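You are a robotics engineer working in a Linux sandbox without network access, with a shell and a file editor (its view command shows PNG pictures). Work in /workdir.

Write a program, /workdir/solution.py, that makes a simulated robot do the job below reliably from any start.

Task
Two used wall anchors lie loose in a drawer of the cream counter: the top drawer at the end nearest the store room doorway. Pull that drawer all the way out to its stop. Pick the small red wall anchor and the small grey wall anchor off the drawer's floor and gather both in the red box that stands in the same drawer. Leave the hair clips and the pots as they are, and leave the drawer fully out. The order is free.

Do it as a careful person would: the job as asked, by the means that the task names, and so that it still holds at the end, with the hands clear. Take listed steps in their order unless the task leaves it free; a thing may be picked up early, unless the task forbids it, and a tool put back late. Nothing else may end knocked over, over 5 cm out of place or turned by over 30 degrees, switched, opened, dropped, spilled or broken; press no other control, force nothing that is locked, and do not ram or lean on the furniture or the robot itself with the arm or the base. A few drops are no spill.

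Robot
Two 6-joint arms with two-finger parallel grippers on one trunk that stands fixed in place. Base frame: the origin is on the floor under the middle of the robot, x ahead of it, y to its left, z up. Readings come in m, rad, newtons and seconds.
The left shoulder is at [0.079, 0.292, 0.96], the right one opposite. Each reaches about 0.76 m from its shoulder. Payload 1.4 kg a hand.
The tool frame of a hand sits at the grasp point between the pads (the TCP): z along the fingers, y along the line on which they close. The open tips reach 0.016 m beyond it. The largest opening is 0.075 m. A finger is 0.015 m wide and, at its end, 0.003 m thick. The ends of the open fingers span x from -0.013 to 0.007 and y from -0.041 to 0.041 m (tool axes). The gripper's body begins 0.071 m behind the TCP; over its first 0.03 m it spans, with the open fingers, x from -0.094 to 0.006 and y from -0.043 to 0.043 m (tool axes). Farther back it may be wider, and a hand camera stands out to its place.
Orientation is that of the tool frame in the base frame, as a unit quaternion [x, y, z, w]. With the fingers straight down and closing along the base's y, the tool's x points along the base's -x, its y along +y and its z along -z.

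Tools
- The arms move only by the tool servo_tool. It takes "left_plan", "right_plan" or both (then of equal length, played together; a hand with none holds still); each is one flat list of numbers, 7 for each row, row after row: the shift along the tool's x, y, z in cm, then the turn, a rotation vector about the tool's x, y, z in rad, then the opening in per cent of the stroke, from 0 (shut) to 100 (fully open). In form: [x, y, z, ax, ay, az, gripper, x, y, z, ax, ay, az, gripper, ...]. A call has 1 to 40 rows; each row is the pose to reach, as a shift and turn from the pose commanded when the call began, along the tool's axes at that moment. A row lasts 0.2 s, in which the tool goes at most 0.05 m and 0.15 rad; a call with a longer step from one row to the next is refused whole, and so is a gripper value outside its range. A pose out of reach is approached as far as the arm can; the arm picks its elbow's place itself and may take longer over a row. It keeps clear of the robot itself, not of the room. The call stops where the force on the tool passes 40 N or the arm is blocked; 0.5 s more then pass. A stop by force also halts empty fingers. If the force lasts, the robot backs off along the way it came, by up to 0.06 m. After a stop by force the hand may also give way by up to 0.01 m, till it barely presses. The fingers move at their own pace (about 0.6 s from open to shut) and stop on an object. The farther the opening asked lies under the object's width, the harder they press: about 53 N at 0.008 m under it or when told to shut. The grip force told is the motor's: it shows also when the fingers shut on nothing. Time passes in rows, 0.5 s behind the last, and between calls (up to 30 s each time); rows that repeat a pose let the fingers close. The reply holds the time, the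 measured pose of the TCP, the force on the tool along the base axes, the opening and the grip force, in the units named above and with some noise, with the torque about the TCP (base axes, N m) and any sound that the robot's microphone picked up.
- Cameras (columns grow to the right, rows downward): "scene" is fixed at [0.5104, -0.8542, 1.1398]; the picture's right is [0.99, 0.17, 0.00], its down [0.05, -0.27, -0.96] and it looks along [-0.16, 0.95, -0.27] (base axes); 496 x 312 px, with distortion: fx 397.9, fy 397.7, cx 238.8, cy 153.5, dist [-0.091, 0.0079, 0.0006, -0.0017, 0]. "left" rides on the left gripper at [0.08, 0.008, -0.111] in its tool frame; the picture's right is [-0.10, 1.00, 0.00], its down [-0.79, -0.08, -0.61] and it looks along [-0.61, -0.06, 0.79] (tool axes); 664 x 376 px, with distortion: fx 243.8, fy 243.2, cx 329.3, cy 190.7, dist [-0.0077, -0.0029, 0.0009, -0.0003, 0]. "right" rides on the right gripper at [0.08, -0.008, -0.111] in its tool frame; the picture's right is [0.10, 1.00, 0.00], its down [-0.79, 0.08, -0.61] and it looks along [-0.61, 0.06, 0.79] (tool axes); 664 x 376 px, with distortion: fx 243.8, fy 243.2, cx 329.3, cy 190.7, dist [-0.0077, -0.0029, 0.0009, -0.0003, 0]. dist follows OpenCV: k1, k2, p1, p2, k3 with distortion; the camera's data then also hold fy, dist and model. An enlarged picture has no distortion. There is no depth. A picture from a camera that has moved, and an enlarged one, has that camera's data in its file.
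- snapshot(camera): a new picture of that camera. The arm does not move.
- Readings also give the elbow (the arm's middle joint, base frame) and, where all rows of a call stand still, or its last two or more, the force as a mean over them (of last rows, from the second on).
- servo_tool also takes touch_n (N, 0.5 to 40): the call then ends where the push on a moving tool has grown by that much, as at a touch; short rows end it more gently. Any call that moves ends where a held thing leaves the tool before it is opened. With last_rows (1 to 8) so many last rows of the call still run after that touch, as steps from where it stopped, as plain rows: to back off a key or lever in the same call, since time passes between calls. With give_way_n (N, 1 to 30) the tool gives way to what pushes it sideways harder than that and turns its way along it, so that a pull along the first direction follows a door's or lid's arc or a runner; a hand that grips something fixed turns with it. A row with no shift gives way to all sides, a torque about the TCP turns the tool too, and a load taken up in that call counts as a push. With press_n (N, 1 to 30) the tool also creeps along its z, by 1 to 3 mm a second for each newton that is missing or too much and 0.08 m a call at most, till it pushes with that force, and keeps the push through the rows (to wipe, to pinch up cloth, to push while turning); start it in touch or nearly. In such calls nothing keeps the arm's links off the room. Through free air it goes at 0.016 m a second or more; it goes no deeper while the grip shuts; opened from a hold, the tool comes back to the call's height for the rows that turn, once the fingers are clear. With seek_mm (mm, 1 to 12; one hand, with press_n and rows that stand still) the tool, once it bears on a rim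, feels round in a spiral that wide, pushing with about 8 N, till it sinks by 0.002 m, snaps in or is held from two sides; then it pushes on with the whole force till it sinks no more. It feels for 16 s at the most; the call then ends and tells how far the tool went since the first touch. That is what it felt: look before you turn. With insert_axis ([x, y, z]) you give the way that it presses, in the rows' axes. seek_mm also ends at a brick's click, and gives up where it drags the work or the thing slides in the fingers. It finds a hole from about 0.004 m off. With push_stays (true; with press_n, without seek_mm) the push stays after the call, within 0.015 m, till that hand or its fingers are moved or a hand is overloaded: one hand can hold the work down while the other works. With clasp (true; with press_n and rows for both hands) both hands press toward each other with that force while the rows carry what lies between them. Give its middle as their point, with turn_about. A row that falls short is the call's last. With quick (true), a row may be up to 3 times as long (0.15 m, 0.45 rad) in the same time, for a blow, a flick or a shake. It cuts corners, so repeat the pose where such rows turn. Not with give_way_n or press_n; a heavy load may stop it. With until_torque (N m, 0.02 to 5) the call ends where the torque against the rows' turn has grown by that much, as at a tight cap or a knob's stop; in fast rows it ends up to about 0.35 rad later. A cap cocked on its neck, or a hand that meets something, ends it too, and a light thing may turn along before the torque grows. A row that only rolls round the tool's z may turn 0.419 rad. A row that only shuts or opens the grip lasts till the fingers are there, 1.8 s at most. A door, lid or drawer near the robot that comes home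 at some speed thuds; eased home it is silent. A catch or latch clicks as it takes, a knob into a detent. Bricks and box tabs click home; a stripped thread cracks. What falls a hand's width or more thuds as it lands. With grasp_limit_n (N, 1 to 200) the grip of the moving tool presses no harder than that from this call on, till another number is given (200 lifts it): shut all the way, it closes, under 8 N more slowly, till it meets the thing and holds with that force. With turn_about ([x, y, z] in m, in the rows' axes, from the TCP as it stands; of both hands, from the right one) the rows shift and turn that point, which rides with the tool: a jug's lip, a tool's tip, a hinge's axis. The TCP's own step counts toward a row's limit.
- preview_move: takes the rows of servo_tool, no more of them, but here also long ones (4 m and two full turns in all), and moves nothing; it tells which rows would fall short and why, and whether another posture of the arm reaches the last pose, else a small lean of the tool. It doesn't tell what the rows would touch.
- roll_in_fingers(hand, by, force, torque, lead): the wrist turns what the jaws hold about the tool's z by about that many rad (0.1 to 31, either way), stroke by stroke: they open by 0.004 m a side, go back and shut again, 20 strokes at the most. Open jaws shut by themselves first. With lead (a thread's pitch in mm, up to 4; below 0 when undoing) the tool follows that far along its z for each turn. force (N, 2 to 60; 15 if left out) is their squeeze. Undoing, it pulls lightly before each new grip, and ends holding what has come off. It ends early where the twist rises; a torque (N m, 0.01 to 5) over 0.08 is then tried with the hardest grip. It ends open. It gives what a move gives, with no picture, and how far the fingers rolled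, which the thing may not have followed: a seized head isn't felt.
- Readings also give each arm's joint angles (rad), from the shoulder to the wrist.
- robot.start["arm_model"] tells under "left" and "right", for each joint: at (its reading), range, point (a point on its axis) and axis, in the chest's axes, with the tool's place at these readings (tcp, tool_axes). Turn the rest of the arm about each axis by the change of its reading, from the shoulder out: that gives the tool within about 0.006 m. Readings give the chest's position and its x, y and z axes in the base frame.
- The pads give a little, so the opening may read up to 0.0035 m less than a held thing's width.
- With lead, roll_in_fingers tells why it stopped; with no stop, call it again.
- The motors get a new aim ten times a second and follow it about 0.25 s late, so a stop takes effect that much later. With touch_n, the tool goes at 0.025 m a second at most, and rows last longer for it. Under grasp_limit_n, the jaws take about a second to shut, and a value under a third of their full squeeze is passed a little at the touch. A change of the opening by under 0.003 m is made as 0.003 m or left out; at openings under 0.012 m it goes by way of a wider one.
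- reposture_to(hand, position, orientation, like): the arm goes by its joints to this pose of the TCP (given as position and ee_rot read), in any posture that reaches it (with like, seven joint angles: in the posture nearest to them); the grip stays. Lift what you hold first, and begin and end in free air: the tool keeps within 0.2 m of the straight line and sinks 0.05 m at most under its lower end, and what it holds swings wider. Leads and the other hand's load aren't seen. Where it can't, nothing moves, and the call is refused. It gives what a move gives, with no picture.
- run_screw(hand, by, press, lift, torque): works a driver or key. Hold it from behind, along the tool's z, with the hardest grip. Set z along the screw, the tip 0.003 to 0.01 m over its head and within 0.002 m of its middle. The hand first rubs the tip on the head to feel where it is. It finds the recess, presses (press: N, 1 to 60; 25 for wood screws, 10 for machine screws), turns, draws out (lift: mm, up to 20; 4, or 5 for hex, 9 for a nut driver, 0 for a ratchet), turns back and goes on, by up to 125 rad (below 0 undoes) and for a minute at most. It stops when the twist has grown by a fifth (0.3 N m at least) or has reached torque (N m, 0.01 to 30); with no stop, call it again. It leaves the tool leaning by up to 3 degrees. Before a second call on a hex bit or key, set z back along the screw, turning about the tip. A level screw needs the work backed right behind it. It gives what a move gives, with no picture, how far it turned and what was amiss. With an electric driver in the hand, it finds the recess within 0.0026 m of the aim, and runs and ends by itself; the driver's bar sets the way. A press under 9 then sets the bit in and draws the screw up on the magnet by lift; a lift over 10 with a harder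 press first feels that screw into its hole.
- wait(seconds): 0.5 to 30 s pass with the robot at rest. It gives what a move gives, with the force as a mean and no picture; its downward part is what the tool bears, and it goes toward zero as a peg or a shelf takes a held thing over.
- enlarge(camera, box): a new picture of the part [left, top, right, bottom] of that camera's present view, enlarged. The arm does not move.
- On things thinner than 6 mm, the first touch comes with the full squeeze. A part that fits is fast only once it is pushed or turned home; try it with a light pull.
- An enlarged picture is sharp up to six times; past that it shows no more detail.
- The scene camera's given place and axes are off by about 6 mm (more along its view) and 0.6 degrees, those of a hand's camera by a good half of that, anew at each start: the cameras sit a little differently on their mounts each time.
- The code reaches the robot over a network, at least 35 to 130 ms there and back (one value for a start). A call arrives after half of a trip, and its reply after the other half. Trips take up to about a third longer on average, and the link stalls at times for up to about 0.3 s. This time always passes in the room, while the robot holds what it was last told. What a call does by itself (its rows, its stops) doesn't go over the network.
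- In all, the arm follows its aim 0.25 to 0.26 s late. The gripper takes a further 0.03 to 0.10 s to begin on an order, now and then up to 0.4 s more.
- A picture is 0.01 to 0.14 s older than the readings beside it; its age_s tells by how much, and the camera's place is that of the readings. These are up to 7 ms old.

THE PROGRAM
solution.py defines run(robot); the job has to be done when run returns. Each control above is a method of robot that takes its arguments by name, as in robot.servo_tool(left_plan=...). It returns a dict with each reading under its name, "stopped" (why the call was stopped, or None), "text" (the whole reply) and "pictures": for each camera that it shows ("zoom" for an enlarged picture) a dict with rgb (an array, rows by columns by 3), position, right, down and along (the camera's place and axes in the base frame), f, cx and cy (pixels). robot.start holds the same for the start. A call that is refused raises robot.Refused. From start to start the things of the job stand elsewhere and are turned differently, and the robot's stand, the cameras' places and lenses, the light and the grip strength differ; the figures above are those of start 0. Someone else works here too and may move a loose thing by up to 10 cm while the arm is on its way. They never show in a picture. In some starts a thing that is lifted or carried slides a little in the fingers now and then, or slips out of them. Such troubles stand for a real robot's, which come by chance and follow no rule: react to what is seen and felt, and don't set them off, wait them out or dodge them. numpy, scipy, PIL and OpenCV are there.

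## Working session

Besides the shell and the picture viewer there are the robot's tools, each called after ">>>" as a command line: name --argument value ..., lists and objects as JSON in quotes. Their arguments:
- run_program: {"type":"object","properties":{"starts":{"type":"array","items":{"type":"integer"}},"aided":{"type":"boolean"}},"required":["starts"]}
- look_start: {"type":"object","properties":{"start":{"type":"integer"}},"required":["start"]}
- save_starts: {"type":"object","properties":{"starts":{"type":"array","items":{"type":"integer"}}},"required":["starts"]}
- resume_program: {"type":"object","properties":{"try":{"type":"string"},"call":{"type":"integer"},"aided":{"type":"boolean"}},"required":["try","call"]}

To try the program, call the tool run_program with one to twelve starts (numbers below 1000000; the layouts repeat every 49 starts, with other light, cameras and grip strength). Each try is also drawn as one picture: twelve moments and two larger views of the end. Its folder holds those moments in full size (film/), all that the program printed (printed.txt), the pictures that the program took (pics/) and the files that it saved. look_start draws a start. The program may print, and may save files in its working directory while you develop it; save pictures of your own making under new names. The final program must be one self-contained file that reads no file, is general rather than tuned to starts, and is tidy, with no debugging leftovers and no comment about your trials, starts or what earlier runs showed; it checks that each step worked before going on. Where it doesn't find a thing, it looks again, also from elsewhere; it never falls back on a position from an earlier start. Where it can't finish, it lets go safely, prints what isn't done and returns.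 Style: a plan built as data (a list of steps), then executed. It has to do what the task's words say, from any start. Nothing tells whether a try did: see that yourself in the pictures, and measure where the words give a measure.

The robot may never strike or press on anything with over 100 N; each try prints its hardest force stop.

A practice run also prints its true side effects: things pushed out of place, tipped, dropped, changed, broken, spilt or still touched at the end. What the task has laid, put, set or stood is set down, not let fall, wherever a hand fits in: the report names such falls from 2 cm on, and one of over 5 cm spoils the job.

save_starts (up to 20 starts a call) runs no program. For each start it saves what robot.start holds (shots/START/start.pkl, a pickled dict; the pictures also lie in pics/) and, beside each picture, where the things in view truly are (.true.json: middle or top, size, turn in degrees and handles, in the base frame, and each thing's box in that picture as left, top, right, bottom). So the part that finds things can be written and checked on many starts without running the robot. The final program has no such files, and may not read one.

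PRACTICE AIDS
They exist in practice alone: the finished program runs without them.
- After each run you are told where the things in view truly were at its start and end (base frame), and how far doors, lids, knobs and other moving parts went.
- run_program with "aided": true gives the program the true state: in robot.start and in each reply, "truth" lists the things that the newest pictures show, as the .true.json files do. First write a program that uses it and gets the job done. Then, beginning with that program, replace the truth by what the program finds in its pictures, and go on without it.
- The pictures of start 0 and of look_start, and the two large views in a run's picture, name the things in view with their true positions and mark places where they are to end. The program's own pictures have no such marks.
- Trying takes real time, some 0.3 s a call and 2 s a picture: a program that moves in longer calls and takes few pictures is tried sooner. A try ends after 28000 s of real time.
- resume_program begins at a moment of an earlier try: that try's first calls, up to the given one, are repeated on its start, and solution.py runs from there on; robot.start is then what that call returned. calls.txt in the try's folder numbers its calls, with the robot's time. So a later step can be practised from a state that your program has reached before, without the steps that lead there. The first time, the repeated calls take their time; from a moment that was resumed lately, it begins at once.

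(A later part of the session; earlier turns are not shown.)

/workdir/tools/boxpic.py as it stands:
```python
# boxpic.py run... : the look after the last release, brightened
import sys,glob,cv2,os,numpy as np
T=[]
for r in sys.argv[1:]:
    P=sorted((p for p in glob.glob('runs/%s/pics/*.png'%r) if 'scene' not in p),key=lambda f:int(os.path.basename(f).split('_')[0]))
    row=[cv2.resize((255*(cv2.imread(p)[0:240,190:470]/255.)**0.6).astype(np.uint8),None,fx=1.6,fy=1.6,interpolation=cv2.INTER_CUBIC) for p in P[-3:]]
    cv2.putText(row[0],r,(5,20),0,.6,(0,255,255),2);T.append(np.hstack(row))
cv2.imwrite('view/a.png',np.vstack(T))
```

>>> run_program --starts '[7076]'

```text
start 7076: the program ran to its end; ended at 544 s after 81 calls; force stops 0; side effects: countera was not taken as far as it goes; picture: runs/041_start7076/film.png
truly, at the start (base frame, m): grooming counter far right top drawer middle [0.678, -0.042, 0.729], slid to 0.0 (shut 0.0, open 0.39); pink toothbrush button middle [0.584, -0.089, 0.975], slid to -0.0 (shut 0.0, open 0.003); electric toothbrush middle [0.594, -0.099, 0.988], turned -135.0 degrees; hair brush middle [0.758, 0.179, 0.895], turned -133.0 degrees
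truly, at the end (base frame, m): grooming counter far right top drawer middle [0.463, 0.174, 0.729], slid to 0.3047 (shut 0.0, open 0.39); wall anchor middle [0.298, 0.13, 0.703], turned 36.0 degrees; spent battery box middle [0.31, 0.136, 0.719], turned 21.0 degrees; wall anchor middle [0.434, -0.055, 0.7], turned 25.0 degrees; hair clip middle [0.384, 0.27, 0.699], turned -132.0 degrees; hair clip middle [0.437, 0.323, 0.699], turned -135.0 degrees; hair clip middle [0.405, 0.249, 0.699], turned -140.0 degrees; hair clip middle [0.46, 0.303, 0.699], turned -136.0 degrees; pink toothbrush button middle [0.584, -0.089, 0.975], slid to -0.0 (shut 0.0, open 0.003); hair clip middle [0.426, 0.228, 0.699], turned -137.0 degrees; electric toothbrush middle [0.594, -0.099, 0.988], turned -135.0 degrees; hair clip middle [0.481, 0.282, 0.699], turned -136.0 degrees
truly, parts that move: grooming counter far right top drawer slides from 0 (shut) to 390 (open) mm: 0 at the start, 0 to 304.8 on the way, 304.7 at the end; pink toothbrush button slides from 0 (shut) to 3 (open) mm: -0 at the start, -0 to -0 on the way, -0 at the end; blue toothbrush button slides from 0 (shut) to 3 (open) mm: -0 at the start, -0 to -0 on the way, -0 at the end; grooming counter far right second drawer slides from 0 (shut) to 390 (open) mm: 0 at the start, 0 to 0 on the way, 0 at the end
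Not done: bring the drawer to its stop (the robot's own frame stands in the drawer's way)
Not done: put the grey anchor in the box (there is no room to take the anchor)
```

>>> run_program --starts '[7085,7086,7087,7088,7089,7090,7091,7092,7093,7094,7095,7096]'

```text
start 7085: the program ran to its end; ended at 227 s after 73 calls; force stops 0; side effects: none; picture: runs/042_start7085/film.png
truly, at the start (base frame, m): grooming counter far right top drawer middle [0.759, 0.0, 0.729], slid to 0.0 (shut 0.0, open 0.39); electric toothbrush middle [0.74, -0.1, 0.988], turned -90.0 degrees; hair brush middle [0.66, 0.212, 0.895], turned -88.0 degrees
truly, at the end (base frame, m): grooming counter far right top drawer middle [0.369, 0.0, 0.729], slid to 0.3898 (shut 0.0, open 0.39); wall anchor middle [0.283, -0.091, 0.703], turned 72.0 degrees; spent battery box middle [0.28, -0.076, 0.719], turned 73.0 degrees; wall anchor middle [0.261, -0.078, 0.703], turned -107.0 degrees
truly, parts that move: grooming counter far right top drawer slides from 0 (shut) to 390 (open) mm: 0 at the start, 0 to 390 on the way, 389.8 at the end; grooming counter far right second drawer slides from 0 (shut) to 390 (open) mm: 0 at the start, 0 to 0 on the way, 0 at the end; blue toothbrush button slides from 0 (shut) to 3 (open) mm: -0 at the start, -0 to -0 on the way, -0 at the end

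start 7086: the program ran to its end; ended at 218 s after 75 calls; force stops 0; side effects: none; picture: runs/042_start7086/film.png
truly, at the start (base frame, m): grooming counter far right top drawer middle [0.859, 0.05, 0.729], slid to 0.0 (shut 0.0, open 0.39)
truly, at the end (base frame, m): grooming counter far right top drawer middle [0.469, 0.05, 0.729], slid to 0.3899 (shut 0.0, open 0.39); wall anchor middle [0.387, 0.008, 0.703], turned -54.0 degrees; spent battery box middle [0.401, 0.004, 0.719], turned 126.0 degrees; wall anchor middle [0.418, -0.017, 0.703], turned 44.0 degrees; hair clip middle [0.396, 0.213, 0.699], turned -90.0 degrees
truly, parts that move: grooming counter far right top drawer slides from 0 (shut) to 390 (open) mm: 0 at the start, 0 to 390 on the way, 389.9 at the end; grooming counter far right second drawer slides from 0 (shut) to 390 (open) mm: 0 at the start, 0 to 0 on the way, 0 at the end; pink toothbrush button slides from 0 (shut) to 3 (open) mm: -0 at the start, -0 to -0 on the way, -0 at the end; blue toothbrush button slides from 0 (shut) to 3 (open) mm: -0 at the start, -0 to -0 on the way, -0 at the end

start 7087: the program ran to its end; ended at 256 s after 83 calls; force stops 0; side effects: none; picture: runs/042_start7087/film.png
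truly, at the start (base frame, m): grooming counter far right top drawer middle [0.809, 0.05, 0.729], slid to 0.0 (shut 0.0, open 0.39); hair brush middle [0.71, 0.262, 0.895], turned -88.0 degrees; electric toothbrush middle [0.79, -0.05, 0.988], turned -90.0 degrees
truly, at the end (base frame, m): grooming counter far right top drawer middle [0.42, 0.05, 0.729], slid to 0.3895 (shut 0.0, open 0.39); wall anchor middle [0.399, -0.104, 0.703], turned 162.0 degrees; spent battery box middle [0.411, -0.092, 0.719], turned 167.0 degrees; wall anchor middle [0.439, -0.101, 0.703], turned -104.0 degrees; hair clip middle [0.366, 0.213, 0.699], turned -90.0 degrees; hair clip middle [0.396, 0.215, 0.699], turned -91.0 degrees; hair clip middle [0.426, 0.215, 0.699], turned -91.0 degrees
truly, parts that move: grooming counter far right top drawer slides from 0 (shut) to 390 (open) mm: 0 at the start, 0 to 390 on the way, 389.5 at the end; grooming counter far right second drawer slides from 0 (shut) to 390 (open) mm: 0 at the start, 0 to 0 on the way, 0 at the end; pink toothbrush button slides from 0 (shut) to 3 (open) mm: -0 at the start, -0 to -0 on the way, -0 at the end

start 7088: the program ran to its end; ended at 226 s after 76 calls; force stops 0; side effects: none; picture: runs/042_start7088/film.png
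truly, at the start (base frame, m): grooming counter far right top drawer middle [0.809, 0.05, 0.729], slid to 0.0 (shut 0.0, open 0.39); hair brush middle [0.71, 0.262, 0.895], turned -88.0 degrees
truly, at the end (base frame, m): grooming counter far right top drawer middle [0.42, 0.05, 0.729], slid to 0.3896 (shut 0.0, open 0.39); wall anchor middle [0.405, -0.073, 0.703], turned -134.0 degrees; spent battery box middle [0.388, -0.073, 0.719], turned -136.0 degrees; wall anchor middle [0.367, -0.073, 0.703], turned -132.0 degrees; hair clip middle [0.37, 0.138, 0.699], turned -87.0 degrees
truly, parts that move: grooming counter far right top drawer slides from 0 (shut) to 390 (open) mm: 0 at the start, 0 to 390 on the way, 389.6 at the end; grooming counter far right second drawer slides from 0 (shut) to 390 (open) mm: 0 at the start, 0 to 0 on the way, 0 at the end; pink toothbrush button slides from 0 (shut) to 3 (open) mm: -0 at the start, -0 to -0 on the way, -0 at the end

start 7089: the program ran to its end; ended at 223 s after 74 calls; force stops 0; side effects: none; picture: runs/042_start7089/film.png
truly, at the start (base frame, m): grooming counter far right top drawer middle [0.809, 0.05, 0.729], slid to 0.0 (shut 0.0, open 0.39); hair brush middle [0.71, 0.262, 0.895], turned -88.0 degrees
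truly, at the end (base frame, m): grooming counter far right top drawer middle [0.42, 0.05, 0.729], slid to 0.3897 (shut 0.0, open 0.39); wall anchor middle [0.332, -0.094, 0.703], turned 84.0 degrees; spent battery box middle [0.321, -0.083, 0.719], turned -4.0 degrees; wall anchor middle [0.303, -0.094, 0.703], turned 85.0 degrees
truly, parts that move: grooming counter far right top drawer slides from 0 (shut) to 390 (open) mm: 0 at the start, 0 to 390 on the way, 389.7 at the end; grooming counter far right second drawer slides from 0 (shut) to 390 (open) mm: 0 at the start, 0 to 0 on the way, 0 at the end; pink toothbrush button slides from 0 (shut) to 3 (open) mm: -0 at the start, -0 to -0 on the way, -0 at the end; blue toothbrush button slides from 0 (shut) to 3 (open) mm: -0 at the start, -0 to -0 on the way, -0 at the end

start 7090: the program ran to its end; ended at 231 s after 78 calls; force stops 0; side effects: none; picture: runs/042_start7090/film.png
truly, at the start (base frame, m): grooming counter far right top drawer middle [0.859, 0.0, 0.729], slid to 0.0 (shut 0.0, open 0.39)
truly, at the end (base frame, m): grooming counter far right top drawer middle [0.47, 0.0, 0.729], slid to 0.3892 (shut 0.0, open 0.39); wall anchor middle [0.381, -0.158, 0.703], turned 94.0 degrees; spent battery box middle [0.377, -0.144, 0.719], turned -72.0 degrees; wall anchor middle [0.363, -0.148, 0.703], turned -90.0 degrees
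truly, parts that move: grooming counter far right top drawer slides from 0 (shut) to 390 (open) mm: 0 at the start, 0 to 390 on the way, 389.2 at the end; grooming counter far right second drawer slides from 0 (shut) to 390 (open) mm: 0 at the start, 0 to 0 on the way, 0 at the end; pink toothbrush button slides from 0 (shut) to 3 (open) mm: -0 at the start, -0 to -0 on the way, -0 at the end; blue toothbrush button slides from 0 (shut) to 3 (open) mm: -0 at the start, -0 to -0 on the way, -0 at the end

start 7091: the program ran to its end; ended at 315 s after 97 calls; force stops 0; side effects: none; picture: runs/042_start7091/film.png
truly, at the start (base frame, m): grooming counter far right top drawer middle [0.859, 0.0, 0.729], slid to 0.0 (shut 0.0, open 0.39)
truly, at the end (base frame, m): grooming counter far right top drawer middle [0.47, 0.0, 0.729], slid to 0.3892 (shut 0.0, open 0.39); wall anchor middle [0.381, -0.134, 0.703], turned 99.0 degrees; spent battery box middle [0.386, -0.143, 0.719], turned 101.0 degrees; wall anchor middle [0.373, -0.164, 0.703], turned 105.0 degrees
truly, parts that move: grooming counter far right top drawer slides from 0 (shut) to 390 (open) mm: 0 at the start, 0 to 390 on the way, 389.2 at the end; grooming counter far right second drawer slides from 0 (shut) to 390 (open) mm: 0 at the start, 0 to 0 on the way, 0 at the end; pink toothbrush button slides from 0 (shut) to 3 (open) mm: -0 at the start, -0 to -0 on the way, -0 at the end; blue toothbrush button slides from 0 (shut) to 3 (open) mm: -0 at the start, -0 to -0 on the way, -0 at the end

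start 7092: the program ran to its end; ended at 226 s after 78 calls; force stops 0; side effects: none; picture: runs/042_start7092/film.png
truly, at the start (base frame, m): grooming counter far right top drawer middle [0.859, 0.0, 0.729], slid to 0.0 (shut 0.0, open 0.39)
truly, at the end (base frame, m): grooming counter far right top drawer middle [0.469, 0.0, 0.729], slid to 0.3898 (shut 0.0, open 0.39); wall anchor middle [0.39, -0.149, 0.703], turned 82.0 degrees; spent battery box middle [0.38, -0.136, 0.719], turned 84.0 degrees
truly, parts that move: grooming counter far right top drawer slides from 0 (shut) to 390 (open) mm: 0 at the start, 0 to 390 on the way, 389.8 at the end; grooming counter far right second drawer slides from 0 (shut) to 390 (open) mm: 0 at the start, 0 to 0 on the way, 0 at the end; pink toothbrush button slides from 0 (shut) to 3 (open) mm: -0 at the start, -0 to -0 on the way, -0 at the end; blue toothbrush button slides from 0 (shut) to 3 (open) mm: -0 at the start, -0 to -0 on the way, -0 at the end

start 7093: the program ran to its end; ended at 256 s after 91 calls; force stops 0; side effects: none; picture: runs/042_start7093/film.png
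truly, at the start (base frame, m): grooming counter far right top drawer middle [0.859, 0.05, 0.729], slid to 0.0 (shut 0.0, open 0.39); hair brush middle [0.76, 0.262, 0.895], turned -88.0 degrees
truly, at the end (base frame, m): grooming counter far right top drawer middle [0.469, 0.05, 0.729], slid to 0.3898 (shut 0.0, open 0.39); wall anchor middle [0.392, -0.127, 0.703], turned -127.0 degrees; spent battery box middle [0.387, -0.098, 0.719], turned 110.0 degrees; wall anchor middle [0.369, -0.091, 0.703], turned 114.0 degrees
truly, parts that move: grooming counter far right top drawer slides from 0 (shut) to 390 (open) mm: 0 at the start, 0 to 390 on the way, 389.8 at the end; grooming counter far right second drawer slides from 0 (shut) to 390 (open) mm: 0 at the start, 0 to 0 on the way, 0 at the end; pink toothbrush button slides from 0 (shut) to 3 (open) mm: -0 at the start, -0 to -0 on the way, -0 at the end

start 7094: the program ran to its end; ended at 268 s after 93 calls; force stops 0; side effects: none; picture: runs/042_start7094/film.png
truly, at the start (base frame, m): grooming counter far right top drawer middle [0.809, 0.0, 0.729], slid to 0.0 (shut 0.0, open 0.39); hair brush middle [0.71, 0.212, 0.895], turned -88.0 degrees
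truly, at the end (base frame, m): grooming counter far right top drawer middle [0.419, 0.0, 0.729], slid to 0.39 (shut 0.0, open 0.39); wall anchor middle [0.371, -0.07, 0.703], turned -153.0 degrees; spent battery box middle [0.362, -0.078, 0.719], turned 29.0 degrees; wall anchor middle [0.333, -0.081, 0.703], turned -64.0 degrees; hair clip middle [0.346, 0.163, 0.699], turned -90.0 degrees; hair clip middle [0.406, 0.165, 0.699], turned -91.0 degrees
truly, parts that move: grooming counter far right top drawer slides from 0 (shut) to 390 (open) mm: 0 at the start, 0 to 390 on the way, 390 at the end; grooming counter far right second drawer slides from 0 (shut) to 390 (open) mm: 0 at the start, 0 to 0 on the way, 0 at the end; pink toothbrush button slides from 0 (shut) to 3 (open) mm: -0 at the start, -0 to -0 on the way, -0 at the end

start 7095: the program ran to its end; ended at 290 s after 93 calls; force stops 0; side effects: none; picture: runs/042_start7095/film.png
truly, at the start (base frame, m): grooming counter far right top drawer middle [0.759, 0.05, 0.729], slid to 0.0 (shut 0.0, open 0.39); hair brush middle [0.66, 0.262, 0.895], turned -88.0 degrees
truly, at the end (base frame, m): grooming counter far right top drawer middle [0.369, 0.05, 0.729], slid to 0.39 (shut 0.0, open 0.39); wall anchor middle [0.264, -0.061, 0.703], turned -68.0 degrees; spent battery box middle [0.276, -0.059, 0.719], turned -175.0 degrees; wall anchor middle [0.285, -0.057, 0.703], turned 95.0 degrees; hair clip middle [0.245, 0.149, 0.699], turned -90.0 degrees; hair clip middle [0.276, 0.151, 0.699], turned -91.0 degrees; hair clip middle [0.305, 0.151, 0.699], turned -91.0 degrees; hair clip middle [0.335, 0.15, 0.699], turned -90.0 degrees
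truly, parts that move: grooming counter far right top drawer slides from 0 (shut) to 390 (open) mm: 0 at the start, 0 to 390 on the way, 390 at the end; grooming counter far right second drawer slides from 0 (shut) to 390 (open) mm: 0 at the start, 0 to 0 on the way, 0 at the end; pink toothbrush button slides from 0 (shut) to 3 (open) mm: -0 at the start, -0 to -0 on the way, -0 at the end

start 7096: the program ran to its end; ended at 224 s after 77 calls; force stops 0; side effects: none; picture: runs/042_start7096/film.png
truly, at the start (base frame, m): grooming counter far right top drawer middle [0.859, 0.0, 0.729], slid to 0.0 (shut 0.0, open 0.39); hair brush middle [0.76, 0.212, 0.895], turned -88.0 degrees
truly, at the end (base frame, m): grooming counter far right top drawer middle [0.47, 0.0, 0.729], slid to 0.3894 (shut 0.0, open 0.39); wall anchor middle [0.401, -0.104, 0.703], turned -85.0 degrees; spent battery box middle [0.394, -0.091, 0.719], turned 113.0 degrees; wall anchor middle [0.38, -0.085, 0.703], turned 112.0 degrees; hair clip middle [0.381, 0.163, 0.699], turned -90.0 degrees
truly, parts that move: grooming counter far right top drawer slides from 0 (shut) to 390 (open) mm: 0 at the start, 0 to 390 on the way, 389.4 at the end; grooming counter far right second drawer slides from 0 (shut) to 390 (open) mm: 0 at the start, 0 to 0 on the way, 0 at the end; pink toothbrush button slides from 0 (shut) to 3 (open) mm: -0 at the start, -0 to -0 on the way, -0 at the end; blue toothbrush button slides from 0 (shut) to 3 (open) mm: -0 at the start, -0 to -0 on the way, -0 at the end
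```

>>> run_program --starts '[7097,7098,7099,7100,7101,7102,7103,7104,7105,7106,7107,7108]'

```text
start 7097: the program ran to its end; ended at 225 s after 79 calls; force stops 0; side effects: none; picture: runs/043_start7097/film.png
truly, at the start (base frame, m): grooming counter far right top drawer middle [0.859, 0.05, 0.729], slid to 0.0 (shut 0.0, open 0.39)
truly, at the end (base frame, m): grooming counter far right top drawer middle [0.469, 0.05, 0.729], slid to 0.3898 (shut 0.0, open 0.39); wall anchor middle [0.407, -0.008, 0.703], turned -97.0 degrees; spent battery box middle [0.41, -0.024, 0.719], turned 83.0 degrees; wall anchor middle [0.395, -0.013, 0.703], turned -92.0 degrees; hair clip middle [0.397, 0.213, 0.699], turned -90.0 degrees; hair clip middle [0.428, 0.215, 0.699], turned -91.0 degrees; hair clip middle [0.457, 0.215, 0.699], turned -91.0 degrees
truly, parts that move: grooming counter far right top drawer slides from 0 (shut) to 390 (open) mm: 0 at the start, 0 to 390 on the way, 389.8 at the end; pink toothbrush button slides from 0 (shut) to 3 (open) mm: -0 at the start, -0 to -0 on the way, -0 at the end; grooming counter far right second drawer slides from 0 (shut) to 390 (open) mm: 0 at the start, 0 to 0 on the way, 0 at the end; hair dryer switch slides from 0 (shut) to 28 (open) mm: -0 at the start, -0 to -0 on the way, -0 at the end

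start 7098: the program ran to its end; ended at 232 s after 77 calls; force stops 0; side effects: none; picture: runs/043_start7098/film.png
truly, at the start (base frame, m): grooming counter far right top drawer middle [0.859, 0.1, 0.729], slid to 0.0 (shut 0.0, open 0.39); hair brush middle [0.76, 0.312, 0.895], turned -88.0 degrees
truly, at the end (base frame, m): grooming counter far right top drawer middle [0.469, 0.1, 0.729], slid to 0.3898 (shut 0.0, open 0.39); wall anchor middle [0.375, -0.032, 0.703], turned 54.0 degrees; spent battery box middle [0.384, -0.02, 0.719], turned -126.0 degrees; wall anchor middle [0.374, -0.015, 0.703], turned -125.0 degrees; hair clip middle [0.345, 0.219, 0.699], turned -90.0 degrees; hair clip middle [0.376, 0.221, 0.699], turned -91.0 degrees; hair clip middle [0.405, 0.221, 0.699], turned -91.0 degrees; hair clip middle [0.345, 0.144, 0.699], turned -87.0 degrees; hair clip middle [0.375, 0.143, 0.699], turned -95.0 degrees
truly, parts that move: grooming counter far right top drawer slides from 0 (shut) to 390 (open) mm: 0 at the start, 0 to 390 on the way, 389.8 at the end; grooming counter far right second drawer slides from 0 (shut) to 390 (open) mm: 0 at the start, 0 to 0 on the way, 0 at the end; pink toothbrush button slides from 0 (shut) to 3 (open) mm: -0 at the start, -0 to -0 on the way, -0 at the end

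start 7099: the program ran to its end; ended at 215 s after 73 calls; force stops 0; side effects: none; picture: runs/043_start7099/film.png
truly, at the start (base frame, m): grooming counter far right top drawer middle [0.809, 0.1, 0.729], slid to 0.0 (shut 0.0, open 0.39); hair brush middle [0.71, 0.312, 0.895], turned -88.0 degrees
truly, at the end (base frame, m): grooming counter far right top drawer middle [0.42, 0.1, 0.729], slid to 0.3891 (shut 0.0, open 0.39); spent battery box middle [0.416, -0.065, 0.719], turned -177.0 degrees; hair clip middle [0.363, 0.263, 0.699], turned -90.0 degrees; hair clip middle [0.394, 0.265, 0.699], turned -91.0 degrees; hair clip middle [0.423, 0.265, 0.699], turned -91.0 degrees; hair clip middle [0.362, 0.188, 0.699], turned -87.0 degrees; hair clip middle [0.453, 0.264, 0.699], turned -90.0 degrees; hair clip middle [0.393, 0.187, 0.699], turned -95.0 degrees
truly, parts that move: grooming counter far right top drawer slides from 0 (shut) to 390 (open) mm: 0 at the start, 0 to 390 on the way, 389.1 at the end; grooming counter far right second drawer slides from 0 (shut) to 390 (open) mm: 0 at the start, 0 to 0 on the way, 0 at the end; pink toothbrush button slides from 0 (shut) to 3 (open) mm: -0 at the start, -0 to -0 on the way, -0 at the end; blue toothbrush button slides from 0 (shut) to 3 (open) mm: -0 at the start, -0 to -0 on the way, -0 at the end

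start 7100: the program ran to its end; ended at 230 s after 77 calls; force stops 0; side effects: none; picture: runs/043_start7100/film.png
truly, at the start (base frame, m): grooming counter far right top drawer middle [0.859, 0.05, 0.729], slid to 0.0 (shut 0.0, open 0.39)
truly, at the end (base frame, m): grooming counter far right top drawer middle [0.47, 0.05, 0.729], slid to 0.3897 (shut 0.0, open 0.39); wall anchor middle [0.412, -0.03, 0.703], turned -72.0 degrees; spent battery box middle [0.415, -0.041, 0.719], turned 106.0 degrees; wall anchor middle [0.409, -0.065, 0.703], turned -72.0 degrees; hair clip middle [0.376, 0.177, 0.699], turned -91.0 degrees; hair clip middle [0.405, 0.177, 0.699], turned -91.0 degrees
truly, parts that move: grooming counter far right top drawer slides from 0 (shut) to 390 (open) mm: 0 at the start, 0 to 390 on the way, 389.7 at the end; blue toothbrush button slides from 0 (shut) to 3 (open) mm: -0 at the start, -0 to -0 on the way, -0 at the end; grooming counter far right second drawer slides from 0 (shut) to 390 (open) mm: 0 at the start, 0 to 0 on the way, 0 at the end; pink toothbrush button slides from 0 (shut) to 3 (open) mm: -0 at the start, -0 to -0 on the way, -0 at the end

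start 7101: the program ran to its end; ended at 223 s after 75 calls; force stops 0; side effects: none; picture: runs/043_start7101/film.png
truly, at the start (base frame, m): grooming counter far right top drawer middle [0.809, 0.05, 0.729], slid to 0.0 (shut 0.0, open 0.39); hair brush middle [0.71, 0.262, 0.895], turned -88.0 degrees; electric toothbrush middle [0.79, -0.05, 0.988], turned -90.0 degrees
truly, at the end (base frame, m): grooming counter far right top drawer middle [0.419, 0.05, 0.729], slid to 0.3899 (shut 0.0, open 0.39); wall anchor middle [0.307, -0.072, 0.703], turned 105.0 degrees; spent battery box middle [0.323, -0.078, 0.719], turned -75.0 degrees; wall anchor middle [0.337, -0.093, 0.703], turned 105.0 degrees
truly, parts that move: grooming counter far right top drawer slides from 0 (shut) to 390 (open) mm: 0 at the start, 0 to 390 on the way, 389.9 at the end; grooming counter far right second drawer slides from 0 (shut) to 390 (open) mm: 0 at the start, 0 to 0 on the way, 0 at the end; pink toothbrush button slides from 0 (shut) to 3 (open) mm: -0 at the start, -0 to -0 on the way, -0 at the end

start 7102: the program ran to its end; ended at 284 s after 96 calls; force stops 0; side effects: none; picture: runs/043_start7102/film.png
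truly, at the start (base frame, m): grooming counter far right top drawer middle [0.809, 0.0, 0.729], slid to 0.0 (shut 0.0, open 0.39); hair brush middle [0.71, 0.212, 0.895], turned -88.0 degrees; electric toothbrush middle [0.79, -0.1, 0.988], turned -90.0 degrees
truly, at the end (base frame, m): grooming counter far right top drawer middle [0.42, 0.0, 0.729], slid to 0.3896 (shut 0.0, open 0.39); wall anchor middle [0.331, -0.084, 0.703], turned 87.0 degrees; spent battery box middle [0.335, -0.097, 0.719], turned 98.0 degrees; wall anchor middle [0.349, -0.108, 0.703], turned 81.0 degrees
truly, parts that move: grooming counter far right top drawer slides from 0 (shut) to 390 (open) mm: 0 at the start, 0 to 390 on the way, 389.6 at the end; blue toothbrush button slides from 0 (shut) to 3 (open) mm: -0 at the start, -0 to -0 on the way, -0 at the end; grooming counter far right second drawer slides from 0 (shut) to 390 (open) mm: 0 at the start, 0 to 0 on the way, 0 at the end; pink toothbrush button slides from 0 (shut) to 3 (open) mm: -0 at the start, -0 to -0 on the way, -0 at the end

start 7103: the program ran to its end; ended at 230 s after 77 calls; force stops 0; side effects: none; picture: runs/043_start7103/film.png
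truly, at the start (base frame, m): grooming counter far right top drawer middle [0.759, 0.05, 0.729], slid to 0.0 (shut 0.0, open 0.39); hair brush middle [0.66, 0.263, 0.895], turned -88.0 degrees; electric toothbrush middle [0.74, -0.05, 0.988], turned -90.0 degrees
truly, at the end (base frame, m): grooming counter far right top drawer middle [0.37, 0.05, 0.729], slid to 0.3891 (shut 0.0, open 0.39); wall anchor middle [0.312, 0.02, 0.703], turned 122.0 degrees; spent battery box middle [0.313, 0.009, 0.719], turned -160.0 degrees; wall anchor middle [0.343, 0.007, 0.703], turned 107.0 degrees; hair clip middle [0.294, 0.214, 0.699], turned -90.0 degrees; hair clip middle [0.325, 0.216, 0.699], turned -91.0 degrees; hair clip middle [0.354, 0.216, 0.699], turned -91.0 degrees; hair clip middle [0.384, 0.215, 0.699], turned -90.0 degrees; hair clip middle [0.413, 0.215, 0.699], turned -91.0 degrees
truly, parts that move: grooming counter far right top drawer slides from 0 (shut) to 390 (open) mm: 0 at the start, 0 to 390 on the way, 389.1 at the end; grooming counter far right second drawer slides from 0 (shut) to 390 (open) mm: 0 at the start, 0 to 0 on the way, 0 at the end

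start 7104: the program ran to its end; ended at 240 s after 79 calls; force stops 0; side effects: none; picture: runs/043_start7104/film.png
truly, at the start (base frame, m): grooming counter far right top drawer middle [0.759, 0.1, 0.729], slid to 0.0 (shut 0.0, open 0.39); hair brush middle [0.66, 0.312, 0.895], turned -88.0 degrees; electric toothbrush middle [0.74, 0.0, 0.988], turned -90.0 degrees
truly, at the end (base frame, m): grooming counter far right top drawer middle [0.369, 0.1, 0.729], slid to 0.3899 (shut 0.0, open 0.39); wall anchor middle [0.275, -0.004, 0.703], turned 84.0 degrees; spent battery box middle [0.297, -0.01, 0.719], turned 171.0 degrees; wall anchor middle [0.309, -0.012, 0.703], turned 80.0 degrees; hair clip middle [0.277, 0.263, 0.699], turned -90.0 degrees; hair clip middle [0.308, 0.265, 0.699], turned -91.0 degrees; hair clip middle [0.337, 0.265, 0.699], turned -91.0 degrees; hair clip middle [0.367, 0.264, 0.699], turned -90.0 degrees; hair clip middle [0.277, 0.188, 0.699], turned -87.0 degrees; hair clip middle [0.397, 0.264, 0.699], turned -91.0 degrees; hair clip middle [0.307, 0.187, 0.699], turned -95.0 degrees; hair clip middle [0.337, 0.187, 0.699], turned -92.0 degrees; hair clip middle [0.426, 0.265, 0.699], turned -92.0 degrees; hair clip middle [0.367, 0.188, 0.699], turned -92.0 degrees; hair clip middle [0.457, 0.264, 0.699], turned -88.0 degrees; hair clip middle [0.398, 0.188, 0.699], turned -91.0 degrees
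truly, parts that move: grooming counter far right top drawer slides from 0 (shut) to 390 (open) mm: 0 at the start, 0 to 390 on the way, 389.9 at the end; grooming counter far right second drawer slides from 0 (shut) to 390 (open) mm: 0 at the start, 0 to 0 on the way, 0 at the end; pink toothbrush button slides from 0 (shut) to 3 (open) mm: -0 at the start, -0 to -0 on the way, -0 at the end

start 7105: the program ran to its end; ended at 234 s after 76 calls; force stops 0; side effects: none; picture: runs/043_start7105/film.png
truly, at the start (base frame, m): grooming counter far right top drawer middle [0.809, 0.05, 0.729], slid to 0.0 (shut 0.0, open 0.39); hair brush middle [0.71, 0.262, 0.895], turned -88.0 degrees
truly, at the end (base frame, m): grooming counter far right top drawer middle [0.419, 0.05, 0.729], slid to 0.3899 (shut 0.0, open 0.39); wall anchor middle [0.359, -0.026, 0.703], turned 127.0 degrees; spent battery box middle [0.368, -0.036, 0.719], turned 126.0 degrees; wall anchor middle [0.385, -0.054, 0.703], turned 35.0 degrees; hair clip middle [0.371, 0.213, 0.699], turned -90.0 degrees; hair clip middle [0.402, 0.215, 0.699], turned -91.0 degrees
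truly, parts that move: grooming counter far right top drawer slides from 0 (shut) to 390 (open) mm: 0 at the start, 0 to 390 on the way, 389.9 at the end; grooming counter far right second drawer slides from 0 (shut) to 390 (open) mm: 0 at the start, 0 to 0 on the way, 0 at the end; pink toothbrush button slides from 0 (shut) to 3 (open) mm: -0 at the start, -0 to -0 on the way, -0 at the end; blue toothbrush button slides from 0 (shut) to 3 (open) mm: -0 at the start, -0 to -0 on the way, -0 at the end

start 7106: the program ran to its end; ended at 253 s after 79 calls; force stops 0; side effects: none; picture: runs/043_start7106/film.png
truly, at the start (base frame, m): grooming counter far right top drawer middle [0.859, 0.1, 0.729], slid to 0.0 (shut 0.0, open 0.39); hair brush middle [0.76, 0.312, 0.895], turned -88.0 degrees
truly, at the end (base frame, m): grooming counter far right top drawer middle [0.469, 0.1, 0.729], slid to 0.3899 (shut 0.0, open 0.39); wall anchor middle [0.451, 0.003, 0.703], turned -91.0 degrees; spent battery box middle [0.467, 0.0, 0.719], turned 0.0 degrees; wall anchor middle [0.463, -0.011, 0.708], turned -7.0 degrees
truly, parts that move: grooming counter far right top drawer slides from 0 (shut) to 390 (open) mm: 0 at the start, 0 to 390 on the way, 389.9 at the end; grooming counter far right second drawer slides from 0 (shut) to 390 (open) mm: 0 at the start, 0 to 0 on the way, 0 at the end; pink toothbrush button slides from 0 (shut) to 3 (open) mm: -0 at the start, -0 to -0 on the way, -0 at the end

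start 7107: the program ran to its end; ended at 274 s after 85 calls; force stops 0; side effects: none; picture: runs/043_start7107/film.png
truly, at the start (base frame, m): grooming counter far right top drawer middle [0.759, 0.0, 0.729], slid to 0.0 (shut 0.0, open 0.39); pink toothbrush button middle [0.726, -0.1, 0.975], slid to -0.0 (shut 0.0, open 0.003); electric toothbrush middle [0.74, -0.1, 0.988], turned -90.0 degrees; hair brush middle [0.66, 0.212, 0.895], turned -88.0 degrees
truly, at the end (base frame, m): grooming counter far right top drawer middle [0.37, 0.0, 0.729], slid to 0.3893 (shut 0.0, open 0.39); wall anchor middle [0.284, -0.139, 0.703], turned -150.0 degrees; spent battery box middle [0.283, -0.143, 0.719], turned -37.0 degrees; wall anchor middle [0.292, -0.165, 0.703], turned 68.0 degrees
truly, parts that move: grooming counter far right top drawer slides from 0 (shut) to 390 (open) mm: 0 at the start, 0 to 390 on the way, 389.3 at the end; pink toothbrush button slides from 0 (shut) to 3 (open) mm: -0 at the start, -0 to -0 on the way, -0 at the end; grooming counter far right second drawer slides from 0 (shut) to 390 (open) mm: 0 at the start, 0 to 0 on the way, 0 at the end

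start 7108: the program ran to its end; ended at 238 s after 78 calls; force stops 0; side effects: none; picture: runs/043_start7108/film.png
truly, at the start (base frame, m): grooming counter far right top drawer middle [0.859, 0.05, 0.729], slid to 0.0 (shut 0.0, open 0.39)
truly, at the end (base frame, m): grooming counter far right top drawer middle [0.471, 0.05, 0.729], slid to 0.3887 (shut 0.0, open 0.39); wall anchor middle [0.421, -0.102, 0.703], turned -101.0 degrees; spent battery box middle [0.411, -0.089, 0.719], turned 77.0 degrees; wall anchor middle [0.397, -0.103, 0.703], turned -105.0 degrees
truly, parts that move: grooming counter far right top drawer slides from 0 (shut) to 390 (open) mm: 0 at the start, 0 to 390 on the way, 388.7 at the end; grooming counter far right second drawer slides from 0 (shut) to 390 (open) mm: 0 at the start, 0 to 0 on the way, 0 at the end; pink toothbrush button slides from 0 (shut) to 3 (open) mm: -0 at the start, -0 to -0 on the way, -0 at the end
```

```bash
cd /workdir && python tools/boxpic.py 042_start7092 043_start7099 043_start7106
```

```text
(no output)
```

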